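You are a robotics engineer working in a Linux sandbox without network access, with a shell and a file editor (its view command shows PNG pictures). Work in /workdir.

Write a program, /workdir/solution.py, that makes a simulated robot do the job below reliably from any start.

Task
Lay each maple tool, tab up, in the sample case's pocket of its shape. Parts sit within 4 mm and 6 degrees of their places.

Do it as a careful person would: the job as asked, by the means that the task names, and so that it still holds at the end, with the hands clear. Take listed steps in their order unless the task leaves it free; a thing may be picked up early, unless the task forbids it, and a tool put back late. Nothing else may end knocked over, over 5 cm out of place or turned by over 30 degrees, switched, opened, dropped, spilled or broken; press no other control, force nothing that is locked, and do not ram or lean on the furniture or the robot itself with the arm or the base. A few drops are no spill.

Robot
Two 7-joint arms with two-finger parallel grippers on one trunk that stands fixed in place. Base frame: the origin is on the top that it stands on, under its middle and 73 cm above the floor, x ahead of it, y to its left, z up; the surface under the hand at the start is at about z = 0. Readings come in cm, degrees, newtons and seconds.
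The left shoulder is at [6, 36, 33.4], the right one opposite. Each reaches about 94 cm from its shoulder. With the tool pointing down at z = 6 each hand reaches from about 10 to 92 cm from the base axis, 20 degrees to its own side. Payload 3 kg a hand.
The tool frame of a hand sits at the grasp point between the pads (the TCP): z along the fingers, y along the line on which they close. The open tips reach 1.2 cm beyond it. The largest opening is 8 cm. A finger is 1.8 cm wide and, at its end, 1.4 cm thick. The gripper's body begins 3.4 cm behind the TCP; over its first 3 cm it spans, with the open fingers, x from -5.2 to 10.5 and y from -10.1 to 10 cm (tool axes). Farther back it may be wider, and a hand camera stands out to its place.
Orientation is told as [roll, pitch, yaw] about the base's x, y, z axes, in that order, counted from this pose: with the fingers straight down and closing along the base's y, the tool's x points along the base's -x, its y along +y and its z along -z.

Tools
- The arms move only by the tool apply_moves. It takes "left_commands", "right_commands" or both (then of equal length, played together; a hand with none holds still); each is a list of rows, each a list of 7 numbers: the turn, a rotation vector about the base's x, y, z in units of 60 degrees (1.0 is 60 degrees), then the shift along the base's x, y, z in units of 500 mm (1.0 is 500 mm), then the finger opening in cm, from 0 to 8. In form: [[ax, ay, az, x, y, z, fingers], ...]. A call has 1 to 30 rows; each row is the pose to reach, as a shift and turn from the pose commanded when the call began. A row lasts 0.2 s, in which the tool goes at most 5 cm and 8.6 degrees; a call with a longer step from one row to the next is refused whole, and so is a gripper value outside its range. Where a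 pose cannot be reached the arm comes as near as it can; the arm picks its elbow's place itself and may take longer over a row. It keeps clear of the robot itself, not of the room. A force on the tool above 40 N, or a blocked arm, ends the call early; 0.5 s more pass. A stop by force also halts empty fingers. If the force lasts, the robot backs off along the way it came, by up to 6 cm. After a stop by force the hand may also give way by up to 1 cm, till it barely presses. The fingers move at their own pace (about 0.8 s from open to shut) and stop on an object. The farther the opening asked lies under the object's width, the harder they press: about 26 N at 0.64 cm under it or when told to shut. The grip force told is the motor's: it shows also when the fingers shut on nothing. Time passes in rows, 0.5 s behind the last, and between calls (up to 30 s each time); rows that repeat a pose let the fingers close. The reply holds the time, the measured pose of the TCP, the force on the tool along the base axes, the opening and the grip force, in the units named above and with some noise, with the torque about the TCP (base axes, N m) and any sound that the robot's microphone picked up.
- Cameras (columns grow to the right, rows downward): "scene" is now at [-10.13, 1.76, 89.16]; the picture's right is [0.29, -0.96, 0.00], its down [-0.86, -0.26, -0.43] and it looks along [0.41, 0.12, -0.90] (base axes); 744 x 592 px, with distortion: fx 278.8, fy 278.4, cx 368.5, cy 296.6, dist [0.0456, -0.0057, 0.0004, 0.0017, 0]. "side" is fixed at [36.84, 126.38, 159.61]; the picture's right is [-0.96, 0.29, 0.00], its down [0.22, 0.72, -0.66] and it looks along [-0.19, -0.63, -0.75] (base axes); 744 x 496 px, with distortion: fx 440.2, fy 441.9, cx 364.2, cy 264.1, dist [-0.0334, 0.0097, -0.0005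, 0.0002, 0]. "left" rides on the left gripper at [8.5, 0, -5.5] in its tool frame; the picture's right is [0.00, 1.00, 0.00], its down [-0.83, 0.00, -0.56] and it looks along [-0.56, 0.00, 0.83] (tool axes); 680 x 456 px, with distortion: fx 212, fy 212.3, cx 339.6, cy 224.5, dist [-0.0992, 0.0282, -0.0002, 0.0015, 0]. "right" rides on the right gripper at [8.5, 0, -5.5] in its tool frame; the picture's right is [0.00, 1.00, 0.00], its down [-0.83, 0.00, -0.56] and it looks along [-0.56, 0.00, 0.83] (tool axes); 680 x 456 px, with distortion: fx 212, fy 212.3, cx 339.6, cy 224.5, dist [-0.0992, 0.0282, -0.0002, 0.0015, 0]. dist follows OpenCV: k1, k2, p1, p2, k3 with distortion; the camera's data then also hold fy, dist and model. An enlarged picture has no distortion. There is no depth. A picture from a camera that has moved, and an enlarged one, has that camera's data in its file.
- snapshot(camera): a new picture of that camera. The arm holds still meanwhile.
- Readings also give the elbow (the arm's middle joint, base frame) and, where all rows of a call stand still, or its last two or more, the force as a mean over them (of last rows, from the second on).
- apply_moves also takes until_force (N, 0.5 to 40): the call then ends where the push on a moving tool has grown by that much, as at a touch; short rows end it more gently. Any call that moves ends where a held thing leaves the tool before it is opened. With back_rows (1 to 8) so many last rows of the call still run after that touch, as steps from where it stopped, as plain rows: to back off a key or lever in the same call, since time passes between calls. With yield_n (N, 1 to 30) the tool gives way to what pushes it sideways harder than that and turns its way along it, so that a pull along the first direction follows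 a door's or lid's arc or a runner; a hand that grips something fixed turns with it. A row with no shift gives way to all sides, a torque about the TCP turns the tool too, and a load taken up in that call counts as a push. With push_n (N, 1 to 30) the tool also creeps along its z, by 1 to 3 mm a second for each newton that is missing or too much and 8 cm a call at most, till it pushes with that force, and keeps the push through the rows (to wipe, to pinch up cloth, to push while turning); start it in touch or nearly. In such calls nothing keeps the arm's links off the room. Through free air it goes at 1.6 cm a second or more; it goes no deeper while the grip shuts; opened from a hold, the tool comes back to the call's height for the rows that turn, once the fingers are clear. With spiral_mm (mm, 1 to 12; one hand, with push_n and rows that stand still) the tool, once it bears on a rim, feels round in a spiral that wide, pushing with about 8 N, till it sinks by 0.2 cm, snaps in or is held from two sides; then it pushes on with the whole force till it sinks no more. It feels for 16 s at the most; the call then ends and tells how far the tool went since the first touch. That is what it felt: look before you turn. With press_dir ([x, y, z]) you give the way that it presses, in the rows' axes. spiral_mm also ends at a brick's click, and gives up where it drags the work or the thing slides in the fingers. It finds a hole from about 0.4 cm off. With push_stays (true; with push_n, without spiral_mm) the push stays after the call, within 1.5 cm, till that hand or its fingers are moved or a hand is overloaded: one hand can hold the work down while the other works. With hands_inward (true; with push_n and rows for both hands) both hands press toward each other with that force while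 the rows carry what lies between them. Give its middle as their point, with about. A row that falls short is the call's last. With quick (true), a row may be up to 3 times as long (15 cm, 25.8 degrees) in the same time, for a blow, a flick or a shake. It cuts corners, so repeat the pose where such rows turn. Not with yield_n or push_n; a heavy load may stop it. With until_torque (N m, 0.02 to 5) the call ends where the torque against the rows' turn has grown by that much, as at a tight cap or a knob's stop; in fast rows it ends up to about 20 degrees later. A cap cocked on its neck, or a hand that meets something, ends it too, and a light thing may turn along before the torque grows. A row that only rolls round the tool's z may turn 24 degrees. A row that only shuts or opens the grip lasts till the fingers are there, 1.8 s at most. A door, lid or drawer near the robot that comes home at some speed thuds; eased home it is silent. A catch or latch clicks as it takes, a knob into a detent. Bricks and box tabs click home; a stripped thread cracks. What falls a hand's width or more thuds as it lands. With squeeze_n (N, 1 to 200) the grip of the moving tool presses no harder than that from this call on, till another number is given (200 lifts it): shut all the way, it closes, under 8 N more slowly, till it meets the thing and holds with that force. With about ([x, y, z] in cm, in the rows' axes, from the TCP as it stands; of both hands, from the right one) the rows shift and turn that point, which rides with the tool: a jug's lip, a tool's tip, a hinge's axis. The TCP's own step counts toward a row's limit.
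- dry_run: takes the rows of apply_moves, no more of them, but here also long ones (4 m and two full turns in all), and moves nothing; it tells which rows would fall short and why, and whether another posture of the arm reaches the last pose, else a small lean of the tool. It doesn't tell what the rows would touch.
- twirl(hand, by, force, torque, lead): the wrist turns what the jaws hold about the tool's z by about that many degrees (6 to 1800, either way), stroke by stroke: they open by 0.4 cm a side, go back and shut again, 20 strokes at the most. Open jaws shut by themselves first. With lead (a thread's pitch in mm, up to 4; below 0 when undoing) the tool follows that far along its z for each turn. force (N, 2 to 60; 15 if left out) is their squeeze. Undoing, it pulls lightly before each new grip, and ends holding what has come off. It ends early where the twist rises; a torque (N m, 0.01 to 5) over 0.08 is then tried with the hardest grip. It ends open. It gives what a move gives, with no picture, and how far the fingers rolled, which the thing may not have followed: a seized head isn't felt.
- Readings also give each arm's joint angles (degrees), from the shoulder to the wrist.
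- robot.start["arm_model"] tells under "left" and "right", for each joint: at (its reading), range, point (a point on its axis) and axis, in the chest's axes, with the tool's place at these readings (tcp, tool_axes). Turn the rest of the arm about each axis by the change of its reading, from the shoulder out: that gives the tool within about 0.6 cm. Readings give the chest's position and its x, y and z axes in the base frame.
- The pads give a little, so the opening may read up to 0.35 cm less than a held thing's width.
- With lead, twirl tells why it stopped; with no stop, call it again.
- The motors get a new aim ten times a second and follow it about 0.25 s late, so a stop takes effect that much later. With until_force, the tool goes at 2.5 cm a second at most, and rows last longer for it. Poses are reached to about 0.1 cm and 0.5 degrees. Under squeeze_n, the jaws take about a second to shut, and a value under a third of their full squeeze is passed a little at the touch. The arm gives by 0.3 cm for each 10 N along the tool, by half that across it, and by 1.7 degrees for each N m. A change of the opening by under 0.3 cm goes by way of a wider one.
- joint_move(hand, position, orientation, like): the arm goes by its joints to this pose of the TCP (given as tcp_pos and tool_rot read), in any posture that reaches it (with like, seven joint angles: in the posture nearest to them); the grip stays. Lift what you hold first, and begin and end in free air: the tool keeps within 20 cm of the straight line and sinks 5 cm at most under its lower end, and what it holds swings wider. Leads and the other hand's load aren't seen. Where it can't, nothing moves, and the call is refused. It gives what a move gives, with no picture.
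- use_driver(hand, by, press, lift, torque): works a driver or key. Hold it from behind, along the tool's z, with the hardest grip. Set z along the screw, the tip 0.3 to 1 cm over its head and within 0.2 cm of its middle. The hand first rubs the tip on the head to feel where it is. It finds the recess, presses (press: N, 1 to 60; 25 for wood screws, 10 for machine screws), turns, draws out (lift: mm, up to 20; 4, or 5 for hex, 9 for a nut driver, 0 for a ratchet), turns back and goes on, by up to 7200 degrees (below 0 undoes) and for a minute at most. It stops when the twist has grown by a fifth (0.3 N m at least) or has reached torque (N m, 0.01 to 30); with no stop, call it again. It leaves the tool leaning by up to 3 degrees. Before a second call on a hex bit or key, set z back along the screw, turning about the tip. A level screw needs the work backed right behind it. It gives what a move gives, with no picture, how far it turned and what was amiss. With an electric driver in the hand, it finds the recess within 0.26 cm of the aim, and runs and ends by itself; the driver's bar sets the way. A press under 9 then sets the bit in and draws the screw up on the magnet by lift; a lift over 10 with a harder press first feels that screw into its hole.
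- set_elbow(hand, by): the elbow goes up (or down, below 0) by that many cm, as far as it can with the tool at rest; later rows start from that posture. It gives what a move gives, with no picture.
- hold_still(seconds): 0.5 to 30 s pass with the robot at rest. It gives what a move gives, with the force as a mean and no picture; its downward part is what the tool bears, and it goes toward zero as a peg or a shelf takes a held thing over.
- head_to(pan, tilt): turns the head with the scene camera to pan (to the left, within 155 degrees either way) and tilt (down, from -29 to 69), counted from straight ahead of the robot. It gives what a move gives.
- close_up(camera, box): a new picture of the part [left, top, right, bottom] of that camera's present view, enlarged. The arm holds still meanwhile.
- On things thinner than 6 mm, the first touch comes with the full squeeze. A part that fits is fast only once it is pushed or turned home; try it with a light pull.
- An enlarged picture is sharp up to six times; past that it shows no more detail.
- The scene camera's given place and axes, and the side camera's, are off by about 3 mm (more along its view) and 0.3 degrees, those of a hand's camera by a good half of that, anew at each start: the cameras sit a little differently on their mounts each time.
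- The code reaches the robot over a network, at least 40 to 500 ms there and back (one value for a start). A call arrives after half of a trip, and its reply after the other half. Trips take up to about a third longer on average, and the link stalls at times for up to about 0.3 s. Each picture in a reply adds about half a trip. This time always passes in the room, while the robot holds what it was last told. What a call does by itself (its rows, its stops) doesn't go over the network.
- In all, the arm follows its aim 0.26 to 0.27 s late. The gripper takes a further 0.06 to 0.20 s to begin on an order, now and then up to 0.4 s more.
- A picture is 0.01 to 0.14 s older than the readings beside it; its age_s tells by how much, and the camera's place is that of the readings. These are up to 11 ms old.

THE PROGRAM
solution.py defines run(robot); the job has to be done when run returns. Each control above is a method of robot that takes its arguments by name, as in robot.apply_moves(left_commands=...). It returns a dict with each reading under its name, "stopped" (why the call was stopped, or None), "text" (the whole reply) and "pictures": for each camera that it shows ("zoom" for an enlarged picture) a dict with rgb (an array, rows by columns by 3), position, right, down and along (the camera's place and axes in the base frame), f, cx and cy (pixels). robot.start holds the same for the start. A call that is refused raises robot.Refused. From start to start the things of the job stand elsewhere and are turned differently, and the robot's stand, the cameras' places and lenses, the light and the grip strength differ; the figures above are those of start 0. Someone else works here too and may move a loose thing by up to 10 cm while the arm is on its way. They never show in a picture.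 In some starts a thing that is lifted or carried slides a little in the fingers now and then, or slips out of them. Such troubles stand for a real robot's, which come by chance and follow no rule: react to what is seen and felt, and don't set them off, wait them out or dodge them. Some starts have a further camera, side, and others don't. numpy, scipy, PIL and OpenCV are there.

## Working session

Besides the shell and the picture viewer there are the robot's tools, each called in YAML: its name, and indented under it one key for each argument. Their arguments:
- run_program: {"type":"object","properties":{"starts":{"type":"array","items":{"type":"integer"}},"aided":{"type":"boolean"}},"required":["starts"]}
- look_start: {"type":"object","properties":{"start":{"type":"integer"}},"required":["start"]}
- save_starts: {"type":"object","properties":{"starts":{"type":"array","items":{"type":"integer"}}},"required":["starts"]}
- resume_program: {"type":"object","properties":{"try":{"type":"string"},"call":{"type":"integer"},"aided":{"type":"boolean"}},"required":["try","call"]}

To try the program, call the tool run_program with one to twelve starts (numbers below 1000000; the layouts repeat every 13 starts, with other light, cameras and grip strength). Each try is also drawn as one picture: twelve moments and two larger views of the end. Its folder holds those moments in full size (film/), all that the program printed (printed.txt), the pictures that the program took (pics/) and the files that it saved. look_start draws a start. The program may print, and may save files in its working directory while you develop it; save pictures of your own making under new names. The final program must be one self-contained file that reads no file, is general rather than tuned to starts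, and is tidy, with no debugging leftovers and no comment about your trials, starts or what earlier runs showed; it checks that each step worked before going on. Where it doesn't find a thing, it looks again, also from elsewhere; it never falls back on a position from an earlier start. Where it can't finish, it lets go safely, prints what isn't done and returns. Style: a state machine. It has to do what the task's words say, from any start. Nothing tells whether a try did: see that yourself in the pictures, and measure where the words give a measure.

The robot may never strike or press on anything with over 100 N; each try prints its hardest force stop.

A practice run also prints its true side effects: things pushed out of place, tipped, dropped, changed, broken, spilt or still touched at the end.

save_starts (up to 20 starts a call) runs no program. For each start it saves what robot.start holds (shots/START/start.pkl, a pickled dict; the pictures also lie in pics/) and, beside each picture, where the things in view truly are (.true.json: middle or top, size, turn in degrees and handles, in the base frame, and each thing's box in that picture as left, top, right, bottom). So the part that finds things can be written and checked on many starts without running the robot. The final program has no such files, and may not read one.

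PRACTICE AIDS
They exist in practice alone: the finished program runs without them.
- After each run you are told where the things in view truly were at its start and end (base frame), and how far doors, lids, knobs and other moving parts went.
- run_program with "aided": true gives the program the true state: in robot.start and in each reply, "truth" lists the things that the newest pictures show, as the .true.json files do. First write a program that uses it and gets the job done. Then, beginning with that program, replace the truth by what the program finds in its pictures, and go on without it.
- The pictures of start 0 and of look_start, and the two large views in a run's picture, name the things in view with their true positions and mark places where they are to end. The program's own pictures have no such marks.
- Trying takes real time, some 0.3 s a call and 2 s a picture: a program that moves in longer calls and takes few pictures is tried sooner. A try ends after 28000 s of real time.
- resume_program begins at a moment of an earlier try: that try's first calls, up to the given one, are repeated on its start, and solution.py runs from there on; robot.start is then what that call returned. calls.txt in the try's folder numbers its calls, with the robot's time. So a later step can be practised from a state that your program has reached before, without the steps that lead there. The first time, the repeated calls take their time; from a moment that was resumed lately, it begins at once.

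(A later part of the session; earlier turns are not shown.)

```bash
cd /workdir && cat src/30_vision.py
```

```text
# ---------------------------------------------------------------- vision

class Camera:
    """A picture's geometry. `pose` has the axes right, down and along."""

    def __init__(self, picture, pose=None):
        if pose is None:
            pose = shift(*picture["position"])
            axes = np.transpose([picture["right"], picture["down"], picture["along"]])
            pose[:3, :3] = Rotation.from_matrix(axes).as_matrix()
        self.pose = pose
        self.size = np.array(picture["rgb"].shape[1::-1])
        self.focal = np.array([picture["f"], picture.get("fy", picture["f"])], float)
        self.centre = np.array([picture["cx"], picture["cy"]], float)
        self.distortion = np.array(picture.get("dist", np.zeros(5)), float)

    @property
    def eye(self):
        return self.pose[:3, 3]

    def project(self, points):
        local = (points - self.eye) @ self.pose[:3, :3]
        x, y = np.moveaxis(local[..., :2] / np.maximum(local[..., 2:], 0.01), -1, 0)
        k1, k2, p1, p2, k3 = self.distortion
        square = np.minimum(x * x + y * y, 5.0)
        gain = 1 + square * (k1 + square * (k2 + square * k3))
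        bent = [x * gain + 2 * p1 * x * y + p2 * (square + 2 * x * x),
                y * gain + p1 * (square + 2 * y * y) + 2 * p2 * x * y]
        return np.clip(np.stack(bent, -1) * self.focal + self.centre, -3e4, 3e4)

    def on_level(self, pixels, height):
        """Where the rays through these pixels meet a level plane."""
        flat = ((np.asarray(pixels, float) - self.centre) / self.focal).reshape(-1, 1, 2)
        flat = cv2.undistortPoints(flat, np.eye(3), self.distortion)[:, 0]
        rays = np.c_[flat, np.ones(len(flat))] @ self.pose[:3, :3].T
        return self.eye + rays * (height - self.eye[2]) / np.minimum(rays[:, 2:], -1e-3)

    def frames(self, points, border=3):
        pixels = self.project(points)
        return ((pixels >= border) & (pixels < self.size - border)).all(-1)

    def scale(self, points):
        """Pixels to the cm at these points."""
        return self.focal[0] / np.linalg.norm(points - self.eye, axis=-1)


def hidden(eye, points, boxes, spheres=np.zeros((0, 4))):
    """Which points the boxes and spheres hide from the eye."""
    lengths, rays = np.linalg.norm(points - eye, axis=1), unit(points - eye)
    result = np.zeros(len(points), bool)
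    for offset, radius in zip(spheres[:, :3] - eye, spheres[:, 3]):
        ahead = rays @ offset
        along = np.clip(ahead, 0, lengths)
        result |= offset @ offset - along * (2 * ahead - along) < radius ** 2
    for box in boxes:
        result |= box.hides(eye, points)
    return result


class View(Camera):
    """A picture, with what stood in the way when it was taken. The camera sat at `mount` on its `carrier`."""

    def __init__(self, picture, carrier, mount, boxes=(), spheres=np.zeros((0, 4))):
        super().__init__(picture, carrier @ mount)
        self.carrier, self.mount, self.boxes, self.spheres = carrier, mount, boxes, spheres
        self.rgb = cv2.GaussianBlur(np.asarray(picture["rgb"], np.float32), (0, 0), 0.7)
        self.light = np.log(self.rgb.mean(2) + 10)
        red, blue = self.rgb[..., 0], self.rgb[..., 2] * self.grey_ratio()
        self.wood = np.clip(((red - blue) / (red + blue + 25) - 0.03) / 0.08, 0, 1)

    def grey_ratio(self):
        """Red over blue of the grey table and foam, which gives the colour cast."""
        pixels = np.mgrid[4:self.size[0]:12, 4:self.size[1]:12].reshape(2, -1).T
        colours = self.rgb[pixels[:, 1], pixels[:, 0]] + 1
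        ratios = colours[:, 0] / colours[:, 2]
        ground = self.on_level(pixels, 0)
        grey = (colours.min(1) > 30) & (colours.max(1) < 235) & (ratios < 1.3)
        table = grey & (np.abs(ground[:, :2] - [32, 0]) < [42, 65]).all(1)
        chosen = table if table.sum() > 50 else grey
        return float(np.median(ratios[chosen])) if chosen.any() else 1.0

    def among(self, boxes):
        """The same picture, with these boxes standing in it."""
        view = copy.copy(self)
        view.boxes = boxes
        return view

    def sees(self, points):
        return self.frames(points) & ~hidden(self.eye, points, self.boxes, self.spheres)

    def shows_other_wood(self, pixels):
        """At which pixels a known thing shows its brown."""
        brown = map_coordinates(self.wood, pixels.T[::-1], order=1, mode="nearest") > 0.5
        if brown.any():
            brown &= hidden(self.eye, self.on_level(pixels, 0), [box for box in self.boxes if box.brown])
        return brown

    def sample(self, image, points):
        pixels = self.project(points)
        return map_coordinates(image, [pixels[..., 1], pixels[..., 0]], order=1, mode="nearest")


def find_edges(image, pixels, normals, reach):
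    """Along each normal, the offset of the strongest nearby fall in the image, and its height."""
    count = int(np.clip(2 * reach, 5, 24))
    spacing = max(reach / count, 0.5)
    steps = np.arange(-count - 3, count + 4) * spacing
    lines = pixels[:, None] + normals[:, None] * steps[:, None]
    profile = map_coordinates(image, [lines[..., 1], lines[..., 0]], order=1, mode="nearest")
    fall = (profile[:, :-4] + profile[:, 1:-3] - profile[:, 3:-1] - profile[:, 4:]) / 2
    steps = steps[2:-2]
    best = (fall * (1 - 0.4 * (steps / steps[-1]) ** 2))[:, 1:-1].argmax(1) + 1
    before, at, after = (fall[np.arange(len(best)), best + k] for k in (-1, 0, 1))
    return steps[best] + spacing * np.clip((before - after) / (2 * (before - 2 * at + after) - 1e-6), -1, 1), at


def robust_step(jacobian, offsets, spread, prior, drift):
    """Least-squares step that discounts outliers; `prior` is each unknown's spread, `drift` its value so far."""
    step = np.zeros(len(prior))
    for _ in range(5):
        weights = 1 / (spread ** 2 + (offsets - jacobian @ step) ** 2)
        normal = jacobian.T @ (jacobian * weights[:, None]) + np.diag(prior ** -2.0)
        step = np.linalg.solve(normal, jacobian.T @ (weights * offsets) - drift / prior ** 2)
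    return step


def twist(values):
    return shift(*values[:3]) @ turn(*values[3:])


def draw_shape(shape, to_pixels, size):
    """The shape's silhouette; `to_pixels` takes points of its frame to the pixels of a mask of this size."""
    mask = np.zeros(size[::-1], np.uint8)
    corners = np.round(to_pixels(shape.corners) * 16).astype(np.int32)
    for loops in shape.faces:
        cv2.fillPoly(mask, [corners[loop] for loop in loops], 1, cv2.LINE_8, 4)
    for wall in corners[shape.walls]:
        cv2.fillConvexPoly(mask, wall, 1, cv2.LINE_8, 4)
    return mask


def silhouette(view, shape, pose):
    """Points of the shape on its silhouette, their outward normals in the picture, and which are in sight."""
    points = place(pose, shape.edge_points)
    pixels = view.project(points)
    along = unit(view.project(points + 0.05 * shape.edge_directions @ pose[:3, :3].T) - pixels)
    normals = along[:, ::-1] * [1, -1]
    low = pixels.min(0)
    zoom = min(25 / view.scale(pose[:3, 3]), 500 / (np.ptp(pixels, axis=0).max() + 1))
    size = (np.ptp(pixels, axis=0) * zoom).astype(int) + 16
    mask = draw_shape(shape, lambda p: np.clip((view.project(place(pose, p)) - low) * zoom + 8, -999, 999), size)

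    def covered(offset):
        column, row = np.round((pixels - low) * zoom + 8 + normals * offset).astype(int).T
        return mask[row, column] > 0

    ahead, behind = covered(1.8) | covered(5), covered(-1.8) | covered(-5)
    rim = ahead != behind
    normals = np.where(ahead[:, None], -normals, normals)
    return shape.edge_points[rim], normals[rim], view.sees(points[rim] + 0.15 * UP)


@dataclass
class Match:
    """A shape fitted to pictures: `seen` is the share of its silhouette in sight, `agreement` the share of that
    which lies on an edge of wood."""
    shape: object
    pose: np.ndarray
    agreement: float
    seen: float
    length: float

    @property
    def score(self):
        return self.length * (2 * self.agreement - 1)

    def good(self, seen, agreement=0.75):
        return self.agreement > agreement and self.seen > seen


YAWS = np.array([turn(z=yaw) for yaw in np.arange(0, 360, 7.5)])
WOOD_BLEED = 0.35  # pixels by which blur widens wood
LYING = np.array([3, 3, 1e-3, 1e-3, 1e-3, 20])
SLID = np.array([1.5, 0.1, 1.0, 1, 20, 2])
FREE = np.array([3, 3, 3, 20, 20, 20])
WIDE_REACHES = (1.2, 0.9, 0.7, 0.45, 0.3, 0.2, 0.15)


def fit_shape(views, shape, pose, spread=LYING, axes=np.eye(4), reaches=(0.7, 0.4, 0.25, 0.15)):
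    """Move the pose until the shape's silhouette lies on the edges of wood in the views.

    `spread` tells how far the pose may be off along and about the given axes, set at the shape's tab."""
    pivot = axes.copy()
    pivot[:3, 3] = place(pose, shape.tab)
    start, values = inverse(pivot) @ pose, np.zeros(6)
    for reach in reaches:
        jacobians, offsets, count, hits, total = [], [], 0, 0, 0
        for view in views:
            points, normals, seen = silhouette(view, shape, pose)
            points, normals, total = points[seen], normals[seen], total + len(seen)
            scale = view.scale(pivot[:3, 3])
            pixels = view.project(place(pose, points))
            offset, strength = find_edges(view.wood, pixels, normals, reach * scale)
            offset, found = offset - WOOD_BLEED, strength > 0.3
            agreeing = found & (np.abs(offset) < 1 + 0.08 * scale)
            telling = agreeing | ~view.shows_other_wood(pixels + 0.15 * scale * normals)
            count, hits, found = count + telling.sum(), hits + agreeing.sum(), found & (telling | (reach > 0.5))
            moved = [view.project(place(pivot @ twist(values + 0.01 * e) @ start, points)) for e in np.eye(6)]
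            jacobians.append(((moved - pixels) * normals).sum(-1).T[found] / 0.01 / scale)
            offsets.append(offset[found] / scale)
        values += robust_step(np.vstack(jacobians), np.concatenate(offsets), reach / 3, spread / 4, values)
        pose = pivot @ twist(values) @ start
    return Match(shape, pose, hits / max(count, 1), count / max(total, 1), count * EDGE_SPACING / len(views))


POCKET_RIMS = np.vstack([shape.pocket_rim() for shape in SHAPES])
LEAFLET_RIM = leaflet_rim()
ROUGH, FIXED = np.array([2, 2, 0.05, 1e-3, 1e-3, 5]), np.full(6, 1e-3)
MOUNT_SPREAD = np.array([0.3, 0.3, 0.4, 0.3, 0.3, 0.3])
CASE_AGREEMENT = 0.55


def fit_rim(views, rim, pose, spread=ROUGH, mount_spread=FIXED, reaches=(0.7, 0.45, 0.3, 0.2)):
    """Move a thing, and the one camera of the views on its mount, until the light falls off across its rim.

    Each row of `rim` is a point and the rim's direction there, with the dark side to its left.
    Gives the thing's pose, the camera's mount and the share of the rim in sight that agrees."""
    values, mount = np.zeros(12), views[0].mount

    def project(view, guess, points):
        shifted = view.pose @ inverse(view.carrier @ mount @ twist(guess[6:]))
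        return view.project(place(shifted @ pose @ twist(guess[:6]), points))

    for reach in reaches:
        jacobians, offsets, count, hits = [], [], 0, 0
        for view in views:
            placed = place(pose @ twist(values[:6]), rim[:, :3])
            seen = view.sees(placed + 0.1 * UP)
            points, directions = rim[seen, :3], rim[seen, 3:]
            pixels = project(view, values, points)
            darkward = unit(project(view, values, points + 0.05 * directions) - pixels)[:, ::-1] * [1, -1]
            scale = np.median(view.scale(placed[seen])) if seen.any() else 1.0
            offset, strength = find_edges(view.light, pixels, darkward, reach * scale)
            found = strength > 0.08
            count += len(found)
            hits += np.sum(found & (np.abs(offset) < 0.7 + 0.06 * scale))
            moved = [project(view, values + 0.01 * e, points) for e in np.eye(12)]
            jacobians.append(((moved - pixels) * darkward).sum(-1).T[found] / 0.01 / scale)
            offsets.append(offset[found] / scale)
        prior = np.r_[spread, mount_spread] / 4
        values += robust_step(np.vstack(jacobians), np.concatenate(offsets), reach / 3, prior, values)
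    return pose @ twist(values[:6]), mount @ twist(values[6:]), hits / max(count, 100)


def level_grid(middle, half, step):
    """A level square of points whose columns run along x and whose rows run along y."""
    rows, columns = np.mgrid[-half:half + 1, -half:half + 1]
    return middle + np.dstack([columns, rows, 0 * rows]) * step


def spot_case(view, filled):
    """The pose at which the case's pattern matches the picture best; `filled` are the shapes that lie in it."""
    def detail(image):
        return cv2.GaussianBlur(image, (0, 0), 0.8) - cv2.GaussianBlur(image, (0, 0), 4)

    step, half = 0.4, 56
    grid = level_grid(np.array([35, 0, FOAM_TOP + 0.3]), 170, step)
    picture = detail(view.sample(view.light, grid))
    corners = np.array([(1, 1), (-1, 1), (-1, -1), (1, -1)])
    areas = [(corners * CASE_HALF, 1.5), (corners * (CASE_HALF - CASE_RIM), 0)] + [
        (shape.outline + shape.seats[0][:2, 3], 0.6 if shape in filled else -0.6) for shape in SHAPES]
    found = []
    for yaw in range(0, 360, 3):
        pattern = np.zeros((2 * half + 1,) * 2, np.float32)
        for outline, shade in areas:
            pixels = outline @ turn(z=yaw)[:2, :2].T / step + half
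            cv2.fillPoly(pattern, [np.round(pixels * 16).astype(np.int32)], shade, cv2.LINE_8, 4)
        _, score, _, (column, row) = cv2.minMaxLoc(cv2.matchTemplate(picture, detail(pattern), cv2.TM_CCOEFF_NORMED))
        found.append((score, yaw, *grid[row + half, column + half, :2]))
    _, yaw, x, y = max(found)
    return shift(x, y) @ turn(z=yaw)


def spot_leaflet(view, case):
    """The pose on the table at which the leaflet's board stands out best from its surroundings."""
    points, directions = np.hsplit(LEAFLET_RIM[::8], 2)
    outward = np.cross(LEAFLET_BOARD[:3, :3] @ [0, -1, 0], directions)
    spots = place(case, np.mgrid[-66:66:1.5, -10:36:1.5, 0:1].reshape(3, -1).T)
    found = []
    for yaw in heading(case) + np.arange(-40, 41, 5):
        inside, outside = (view.sample(view.light, spots[:, None] + place(turn(z=yaw), points + side * outward))
                           for side in (-0.7, 1.5))
        scores = np.clip(inside - outside, -0.6, 0.6).mean(1)
        found.append((scores.max(), yaw, *spots[scores.argmax(), :2]))
    _, yaw, x, y = max(found)
    return shift(x, y) @ turn(z=yaw)


def wood_patches(view, ground):
    """Patches of wood that none of the view's boxes accounts for, as the points of the ground that they cover."""
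    rows, columns = np.nonzero(view.wood > 0.6)
    if not len(rows):
        return []
    points = ground(view, np.c_[columns, rows])
    kept = np.isfinite(points[:, 2])
    kept[kept] = view.sees(points[kept] + 0.2 * UP)
    mask = np.zeros(view.wood.shape, np.uint8)
    mask[rows[kept], columns[kept]] = 1
    labels = cv2.connectedComponents(mask)[1][rows, columns]
    areas = np.bincount(labels[kept], view.scale(points[kept]) ** -2, 1)
    return [points[labels == label] for label in np.argsort(-areas) if areas[label] > 1.5]


def likely_poses(view, patch, shapes, count, rests=lambda shape: [np.eye(4)]):
    """The shapes and poses whose silhouettes cover a patch of wood best."""
    step, half = 0.25, 44
    middle = np.r_[(patch[:, :2].min(0) + patch[:, :2].max(0)) / 2, np.median(patch[:, 2])]
    grid = level_grid(middle, half + 28, step)
    seen = view.sees(grid.reshape(-1, 3) + 0.2 * UP).reshape(grid.shape[:2])
    near = cKDTree(patch[:, :2]).query(grid[..., :2])[0] < 0.8
    evidence = np.float32(np.minimum(2 * view.sample(view.wood, grid) - 1, near) * seen)

    def to_pixels(points):
        rays = points + middle - view.eye
        flat = view.eye + rays * (middle[2] - view.eye[2]) / np.minimum(rays[:, 2:], -0.1)
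        return np.clip((flat - middle)[:, :2] / step + half, -999, 999)

    found = []
    for shape in shapes:
        for rest in rests(shape):
            poses, scores = [], []
            for pose in YAWS @ rest:
                mask = draw_shape(shape, lambda points: to_pixels(place(pose, points)), (2 * half + 1,) * 2)
                _, score, _, (column, row) = cv2.minMaxLoc(cv2.matchTemplate(evidence, np.float32(mask), cv2.TM_CCORR))
                poses.append(shift(*grid[row + half, column + half]) @ pose)
                scores.append(score)
            peaks = (scores >= np.roll(scores, 1)) & (scores > np.roll(scores, -1))
            found += [(scores[index], shape, poses[index]) for index in np.flatnonzero(peaks)]
    return [entry[1:] for entry in sorted(found, key=lambda entry: -entry[0])[:count]]
```

```bash
cd /workdir && cat src/50_plan.py src/55_scene.py
```

```text
# ---------------------------------------------------------------- planning grasps and carries

STANDOFF = 4.0
CARRY_HEIGHT = POCKET_FLOOR + TAB_TOP + 1.3
PICK_PLAY, RELEASE_PLAY = 1.8, 0.9


@dataclass(eq=False)
class Grasp:
    """How a tool is taken, in its own frame. The hand comes from `standoff` to `entry` with its jaws at `opening`;
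    once they have shut to `width`, it is at `pose`. That differs from `entry` if they draw the tool into line."""
    pose: np.ndarray
    width: float
    cost: float
    entry: np.ndarray
    standoff: np.ndarray
    opening: float


def tab_sites(shape, slides=(0,)):
    """Places to grip the tab, across or from end to end: x, y, the hand's turn, the width, the height underneath."""
    (x, y, _), (length, thickness, _) = shape.tab, shape.tab_size
    return ([(x + slide * (length / 2 - 0.6), y, spin, thickness, BODY_HEIGHT) for slide in slides for spin in (0, 180)]
            + [(x, y, spin, length, BODY_HEIGHT) for spin in (90, 270)])


def body_sites(shape):
    """Places to grip the body, given like those of the tab."""
    sites = []
    for spin in (0, 90, 180, 270):
        axes = turn(z=spin)[:2, :2]
        along, across = (along_outline(shape.outline, 0.1)[0] @ axes).T
        for middle in np.linspace(along.min() + 0.6, along.max() - 0.6, round(np.ptp(along) / 0.6)):
            strip = across[np.abs(along - middle) < 0.9]
            if np.ptp(strip) < 5.5:
                sites.append((*axes @ [middle, (strip.min() + strip.max()) / 2], spin, np.ptp(strip), 0))
    return sites


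def hand_poses(sites, lean, slack, skew=0, offset=0, roll=0):
    """Poses of a hand that leans about its closing line, with its tips `slack` higher than they could be."""
    x, y, spin, _, floor = np.transpose(sites)
    angle = np.radians(lean)
    height = floor + 0.25 + slack + 1.25 * np.cos(angle) + 0.85 * np.abs(np.sin(angle))
    return (shift(x, y, height) @ turn(z=spin + skew) @ FINGERS_DOWN @ shift(-(0.45 + slack) * np.sin(angle), offset)
            @ turn(x=roll) @ turn(y=lean))


def plain_grasps(shape):
    """Grasps of the tab that leave the tool as it lies."""
    options = []
    for site, lean, slack in itertools.product(tab_sites(shape), (0, 10, -10, 20, -20, 30, -30, 40, 50), (0, 0.7)):
        pose, width = hand_poses(site, lean, slack), site[3]
        cost = abs(lean) / 12 + 2.5 * slack + 3 * (width > TAB_THICKNESS)
        options.append(Grasp(pose, width, cost, pose, raised(pose, STANDOFF), width + PICK_PLAY))
    return options


def raised(poses, height):
    return shift(z=height) @ poses


def hover_height(target):
    """How far over its place a tool is brought before it is lowered."""
    return CARRY_HEIGHT - target[2, 3] if target[2, 3] > 1 else STANDOFF


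def strain(joints):
    """How awkward postures are."""
    spare = np.minimum(joints - JOINT_LOW, JOINT_HIGH - joints)
    return np.maximum(20 - spare, 0).sum(-1) / 12 + np.abs(joints[..., 2]) / 60 + np.abs(joints[..., 4]) / 120


def can_lower(space, joints, poses, height, hand):
    """Which postures, with the hand at this height over the poses, can take it straight down there."""
    trails, good = space.arm.follow(joints, [raised(poses, height * share) for share in (0.6, 0.25, 0)])
    if good.any():
        good[good] = space.clearance(trails[good][:, [0, 1, 3]].reshape(-1, 7), hand).reshape(-1, 3).min(1) > 0
    return good


def reach_options(spaces, options, pose, height, play):
    """For each hand and grasp of a tool at this pose: postures over it from which the hand can go down."""
    found = {}
    for (hand, space), width in itertools.product(spaces.items(), {grasp.width for grasp in options}):
        spheres, alike = hand_spheres(width + play), [grasp for grasp in options if grasp.width == width]
        poses = pose @ np.array([grasp.pose for grasp in alike])
        free = np.minimum(space.hand_clearance(poses, spheres), space.hand_clearance(raised(poses, height), spheres))
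        free = np.flatnonzero(free > 0)
        joints, owners = space.arm.postures(raised(poses[free], height))
        good = can_lower(space, joints, poses[free[owners]], height, spheres)
        for index in np.argsort(strain(joints)):
            if good[index]:
                known = found.setdefault((hand, alike[free[owners[index]]]), [])
                if all(np.abs(joints[index] - posture).max() > 20 for posture in known):
                    known.append(joints[index])
    return found


def level_paths(start, end, rng, count=120, steps=36):
    """Hand paths, the cheapest first, along which the load turns about the vertical only, apart from any tilt
    that it has to lose. Each rises to the carrying height and passes one further point."""
    spin = Rotation.from_matrix(end[:3, :3] @ start[:3, :3].T)
    yaw = (np.degrees(2 * np.arctan2(*spin.as_quat()[2:])) + 180) % 360 - 180
    tilt = (Rotation.from_rotvec(-yaw * UP, degrees=True) * spin).as_rotvec()
    first, last = start[:3, 3], end[:3, 3]
    paths, costs = [], []
    for index in range(count):
        wide = 0.0 if index < 2 else rng.uniform(0.2, 1)
        level = max(first[2], last[2]) + wide * rng.choice([0, 0, 8, 30]) * rng.random()
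        sweep = yaw - 360 * np.sign(yaw) * (index % 2)
        lifted = np.r_[first[:2] + wide * rng.normal(size=2) * rng.choice([0, 10]), level]
        middle = np.r_[(first[:2] + last[:2]) / 2 + wide * rng.normal(size=2) * 16, level]
        keys = np.c_[[first, lifted, middle, np.r_[last[:2], level], last],
                     [0, 0, 0.5 + wide * rng.uniform(-0.5, 0.5), 1, 1]]
        legs = np.linalg.norm(np.diff(keys, axis=0) * [1, 1, 1, sweep / 3], axis=1) + 1e-6
        marks = np.linspace(0, legs.sum(), steps + 1)[1:]
        samples = np.transpose([np.interp(marks, np.r_[0, legs.cumsum()], column) for column in keys.T])
        turned = Rotation.from_rotvec(samples[:, 3:] * sweep * UP, degrees=True) * Rotation.from_rotvec(
            samples[:, 3:] * tilt)
        poses = np.tile(np.eye(4), (steps, 1, 1))
        poses[:, :3, :3], poses[:, :3, 3] = turned.as_matrix() @ start[:3, :3], samples[:, :3]
        paths.append(poses)
        costs.append(legs.sum() + 2 * level)
    return np.array(paths)[np.argsort(costs)]


def level_carry(space, joints, put, height, loaded, hand, rng):
    """A free, level path from this posture to a pose over `put` from which the hand can be lowered, or None."""
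    start, end = space.arm.tcp(joints), raised(put, height)
    paths = level_paths(start, end, rng)
    away = np.linalg.norm(paths[:, :, None, :3, 3] - [start[:3, 3], end[:3, 3]], axis=-1).min(-1)
    needed = np.clip(0.15 * (away - 2), 0, 0.8)
    for chunk in np.array_split(np.arange(len(paths)), [6, 50]):
        trails, good = space.arm.follow(np.tile(joints, (len(chunk), 1)), paths[chunk].swapaxes(0, 1))
        good[good] = can_lower(space, trails[good, -1], put, height, hand)
        for index, trail in zip(chunk[good], trails[good]):
            if all((space.clearance(trail[1:][part], loaded) > needed[index][part]).all()
                   for part in (np.s_[2::6], np.s_[:])):
                return paths[index]
    return None


class TightSpot:
    """Breeds a grasp for a tool that lies where the hand barely fits.

    The genes are the site, the lean, the skew, the sideways offset, the roll, the slack and the way of approach."""

    LOW, HIGH = np.array([0, -40, -35, -1, -1, 0, -0.3]), np.array([1, 75, 35, 1, 1, 1, 1])
    ROOM_ENOUGH = 0.9

    def __init__(self, space, shape, pose, rng):
        self.space, self.pose, self.rng, self.shape = space, pose, rng, shape
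        tab, body = tab_sites(shape, (-1, -0.5, 0, 0.5, 1)), body_sites(shape)
        self.sites = np.array(tab * (len(body) // len(tab) + 1) + body)
        self.surface = np.insert(shape.edge_points[::4], 3, -0.15, 1)

    def grasps(self, genes):
        """One Grasp whose fields are stacks, with a row for each row of genes."""
        choice, lean, skew, offset, roll, slack, way = genes.T
        sites = self.sites[(choice * 0.9999 * len(self.sites)).astype(int)]
        width, on_tab = sites[:, 3], sites[:, 4] > 0
        span = (width + 1.8 * np.abs(np.sin(np.radians(skew)))) / np.cos(np.radians(skew)) + 1.3
        offset = offset * np.maximum(8 - span, 0) / 2
        opening, slack = np.minimum(span + 2 * np.abs(offset), 8), slack * np.where(on_tab, 0.9, 0.65)
        roll = roll * np.degrees(np.arcsin(slack / (opening / 2 + 1)))
        entry = hand_poses(sites, lean, slack, skew, offset, roll)
        standoff = entry @ turn(y=-way * lean) @ shift(z=-STANDOFF) @ turn(y=way * lean)
        cost = (np.abs(lean) / 12 + np.abs(skew) / 6 + np.abs(offset) + np.abs(roll) / 3 + 2.5 * slack
                + 3 * (width > TAB_THICKNESS) + 10 * (span > 8))
        return Grasp(hand_poses(sites, lean, slack), width, cost, entry, standoff, opening)

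    def hand_room(self, grasps):
        """Clearance of the hand from the tool and its surroundings, and of the tool once it is drawn into line."""
        hand, radii = hand_spheres(grasps.opening), radii_of(hand_spheres(0))
        halfway = (grasps.entry * 3 + grasps.standoff) / 4
        own = np.minimum(*(least_gaps(place(poses, hand[..., :3]), radii, self.surface)
                           for poses in (grasps.entry, halfway)))
        drawn = place(self.pose @ grasps.entry @ inverse(grasps.pose), self.shape.spheres[:, :3])
        drawn[..., 2] = np.maximum(drawn[..., 2], self.pose[2, 3] + 1.5)
        room = self.space.room_clearance(drawn, np.full(drawn.shape[1], 0.1))
        hand[:, -2 * len(FINGER_SPHERES):, 2] -= 0.4
        return np.min([4 * (own - 0.15), room, *(self.space.hand_clearance(self.pose @ poses, hand)
                                                 for poses in (grasps.entry, grasps.standoff))], 0)

    def judge(self, genes, joints):
        """Postures near the given ones at the grasps' standoffs, their clearance on the way in, and their merit."""
        grasps, arm = self.grasps(genes), self.space.arm
        joints, met = arm.solve(joints, self.pose @ grasps.standoff, 12, spare=4.0)
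        trails, good = arm.follow(joints, [self.pose @ grasps.entry])
        hand = hand_spheres(grasps.opening)
        hand[:, -2 * len(FINGER_SPHERES):, 2] -= 0.4
        room = np.min([self.hand_room(grasps), *(self.space.clearance(trails[:, end], hand) for end in (0, 1))], 0)
        room = np.where(met & good, room, -50)
        return joints, room, np.minimum(room, self.ROOM_ENOUGH) - 0.04 * (grasps.cost + strain(joints))

    def breed(self, generations=30):
        """The best grasp found and the posture at its standoff, or None."""
        rng, arm, span = self.rng, self.space.arm, self.HIGH - self.LOW
        genes = rng.uniform(self.LOW, self.HIGH, (6000, len(span)))
        room = np.concatenate([self.hand_room(self.grasps(part)) for part in np.array_split(genes, 12)])
        genes = genes[np.argsort(-np.minimum(room, 0) - 0.5 * rng.random(len(room)))[:250]]
        goals = self.pose @ self.grasps(genes).standoff
        joints, owners = arm.postures(goals, rng)
        if not len(joints):
            return None
        genes = genes[owners]
        for generation in range(generations):
            joints, room, merit = self.judge(genes, joints)
            order = np.argsort(-merit)
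            kin = np.unique(np.c_[genes[order, 0], np.round(joints[order] / 40)], axis=0, return_index=True)[1]
            best = order[np.sort(kin)[:40 - generation]]
            parents = np.repeat(best, 240 // len(best))
            vigour = rng.random((len(parents), 1)) * (np.diff(parents, prepend=-1) == 0)[:, None]
            change = rng.normal(size=genes[parents].shape) * np.r_[0, 0.1 * span[1:]]
            result = genes[best[0]], joints[best[0]], room[best[0]]
            genes = np.clip(genes[parents] + vigour * change, self.LOW, self.HIGH)
            joints = joints[parents] + vigour * rng.normal(size=(len(parents), 7)) * 10
        genes, posture, room = result
        fields = vars(self.grasps(genes[None])).values()
        return (Grasp(*(values[0] for values in fields)), posture, room) if room > 0 else None


@dataclass
class Transfer:
    """How a tool gets to a target. `posture` has the hand at the grasp's standoff, each of `ends` has it over the
    target, and `path` is a level way between them if there is one."""
    hand: str
    shape: Shape
    grasp: Grasp
    posture: np.ndarray
    target: np.ndarray
    ends: list
    path: np.ndarray = None

    @property
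    def to_pocket(self):
        return self.target[2, 3] > 1

    @property
    def load(self):
        return np.vstack([hand_spheres(self.grasp.width), placed_spheres(inverse(self.grasp.pose), self.shape.spheres)])

    def find_path(self, space, joints, rng):
        """Look for a level way from this posture. Tells whether there is one."""
        self.path = level_carry(space, joints, self.target @ self.grasp.pose, hover_height(self.target), self.load,
                                hand_spheres(self.grasp.width + RELEASE_PLAY), rng)
        return self.path is not None


class Planner:
    """Finds out how one tool gets into its pocket, unlike the transfers that have `failed`."""

    def __init__(self, scene, shape, failed, rng):
        self.scene, self.shape, self.failed, self.rng = scene, shape, failed, rng
        self.spaces = {hand: Space(hand, scene.boxes(without=shape)) for hand in HANDS}
        self.plain = plain_grasps(shape)
        self.seats = [(seat, self.puts(self.plain, seat)) for seat in scene.seats(shape)]

    def picks(self, grasps, pose):
        return reach_options(self.spaces, grasps, pose, STANDOFF, PICK_PLAY)

    def puts(self, grasps, target):
        return reach_options(self.spaces, grasps, target, hover_height(target), RELEASE_PLAY)

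    def cost(self, option):
        likeness = sum(np.exp(-(apart(option.grasp.pose, failed.grasp.pose)[1] / 25) ** 2)
                       for failed in self.failed if failed.hand == option.hand)
        return option.grasp.cost + strain(option.posture) + strain(option.ends[0]) + 4 * likeness

    def transfer(self, picks, targets, level, patience=8):
        """The cheapest transfer that has a hand and a grasp in common at both ends, and a way between them."""
        options = [Transfer(hand, self.shape, grasp, posture, target, puts[hand, grasp])
                   for target, puts in targets for (hand, grasp), postures in picks.items() if (hand, grasp) in puts
                   for posture in postures[:2]]
        for option in sorted(options, key=self.cost)[:patience if level else 2]:
            space = self.spaces[option.hand]
            if (option.find_path(space, option.posture, self.rng) if level
                    else space.route(option.posture, option.ends[0], option.load, self.rng)):
                return option
        return None

    def open_spots(self, near, count=24):
        """Poses on the table, drawn at random, at which the tool would lie well clear of everything."""
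        scene, rng = self.scene, self.rng
        spots = place(scene.case, rng.uniform([*TABLE_LOW + 12, 0], [TABLE_HIGH[0] - 12, 12, 0], (400, 3)))
        room = np.min([box.distance(spots + UP) for box in scene.boxes(without=self.shape)], 0) - self.shape.radius
        reach = np.min([np.linalg.norm(spots - arm.base[:3, 3], axis=1) for arm in ARMS.values()], 0)
        merit = np.minimum(room, 5) - np.maximum(26 - reach, 0) - np.maximum(18 - np.linalg.norm(spots, axis=1), 0)
        merit -= np.linalg.norm(spots - near[:3, 3], axis=1) / 25
        order = np.argsort(-merit + rng.uniform(0, 3, len(spots)))
        return [shift(*spots[index, :2]) @ turn(z=rng.uniform(0, 360)) for index in order[room[order] > 1.5][:count]]

    def to_table(self, picks, spots, level):
        """A transfer to one of the spots, from which the tool can go on to its pocket."""
        grasps = list({grasp: None for _, grasp in picks})
        onward = list({grasp: None for _, puts in self.seats for _, grasp in puts})
        for spot in spots:
            first = self.transfer(picks, [(spot, self.puts(grasps, spot))], level, patience=3)
            if first and self.transfer(self.picks(onward, spot), self.seats, True, patience=3):
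                return first
        return None

    def way_from(self, picks, pose):
        """A transfer with one of these picks: level if that can be, and to the pocket rather than to the table."""
        grasps = list({grasp: None for _, grasp in picks})
        seats = [(seat, self.puts(grasps, seat)) for seat, _ in self.seats]
        for level in (True, False):
            found = self.transfer(picks, seats, level) or self.to_table(picks, self.open_spots(pose), level)
            if found:
                return found
        return None

    def plan(self):
        """The next transfer of the tool, or None."""
        pose = self.scene.tools[self.shape]
        picks = self.picks(self.plain, pose)
        found = picks and self.way_from(picks, pose)
        if not found:
            bred = {hand: TightSpot(space, self.shape, pose, self.rng).breed() for hand, space in self.spaces.items()}
            picks = {(hand, result[0]): [result[1]] for hand, result in bred.items() if result}
            found = picks and self.way_from(picks, pose)
        return found or None

    def way_back(self, transfer, joints):
        """A transfer that takes the tool from the hand, in this posture, to the table; or None."""
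        picks, here = {(transfer.hand, transfer.grasp): [joints]}, ARMS[transfer.hand].tcp(joints)
        return self.to_table(picks, self.open_spots(here), True) or self.to_table(picks, self.open_spots(here), False)


# ---------------------------------------------------------------- what is known of the table

class Scene:
    """The case, the leaflet, the tools that have been found, and the places that are worth a look."""

    def __init__(self):
        self.case = self.leaflet = None
        self.tools, self.seated, self.puzzles = {}, set(), []
        (left, front), (right, back) = TABLE_LOW + 1, TABLE_HIGH
        self.cells = np.mgrid[left:right:2, front:back:2, 0:1].reshape(3, -1).T
        self.cells[(np.abs(self.cells[:, :2]) < CASE_HALF).all(1), 2] = FOAM_TOP
        self.curiosity = np.ones(len(self.cells))

    @property
    def missing(self):
        return [shape for shape in SHAPES if shape not in self.tools]

    def put_case(self, case):
        for shape in self.seated:
            self.tools[shape] = case @ inverse(self.case) @ self.tools[shape]
        self.case = case

    def seats(self, shape):
        return [self.case @ seat for seat in shape.seats]

    def furniture(self):
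        wall = Box(self.case, [-300, TABLE_HIGH[1], 0], [300, TABLE_HIGH[1] + 30, 200])
        return case_boxes(self.case) + [wall] + (leaflet_boxes(self.leaflet) if self.leaflet is not None else [])

    def boxes(self, without=None, margin=0.1):
        return self.furniture() + [box for shape, pose in self.tools.items() if shape is not without
                                   for box in shape.boxes(pose, margin)]

    def litter(self, ceiling):
        """Boxes over the table and the foam, where a tool may lie unknown, but no higher than the ceiling."""
        return [Box(self.case, [*TABLE_LOW, -5], [*TABLE_HIGH, min(TAB_TOP, ceiling)]),
                Box(self.case, [*-CASE_HALF, -5], [*CASE_HALF, min(FOAM_TOP + TAB_TOP + 1.5, ceiling)])]

    def over_case(self, points):
        return (np.abs(place(inverse(self.case), points)[..., :2]) < CASE_HALF - CASE_RIM).all(-1)

    def ground(self, view, pixels):
        """Where the rays through these pixels meet the foam or the table; not a number if they miss both."""
        foam, table = view.on_level(pixels, FOAM_TOP), view.on_level(pixels, 0)
        local = place(inverse(self.case), table)[:, :2]
        table[((local < TABLE_LOW - 3) | (local > TABLE_HIGH + 3)).any(1)] = np.nan
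        return np.where(self.over_case(foam)[:, None], foam, table)

    def spots(self):
        return place(self.case, self.cells) + 0.5 * UP

    def note(self, shape, pose, seated=False):
        self.tools[shape] = pose
        (self.seated.add if seated else self.seated.discard)(shape)
        if not self.missing:
            self.curiosity[:], self.puzzles = 0, []

    def lose(self, shape, point):
        """Forget where a tool is; it is likely to be near this point."""
        self.tools.pop(shape, None)
        self.seated.discard(shape)
        distances = np.linalg.norm((self.spots() - point)[:, :2], axis=1)
        self.curiosity = np.maximum(self.curiosity, (distances < 18) + 2 * (distances < 9))
```

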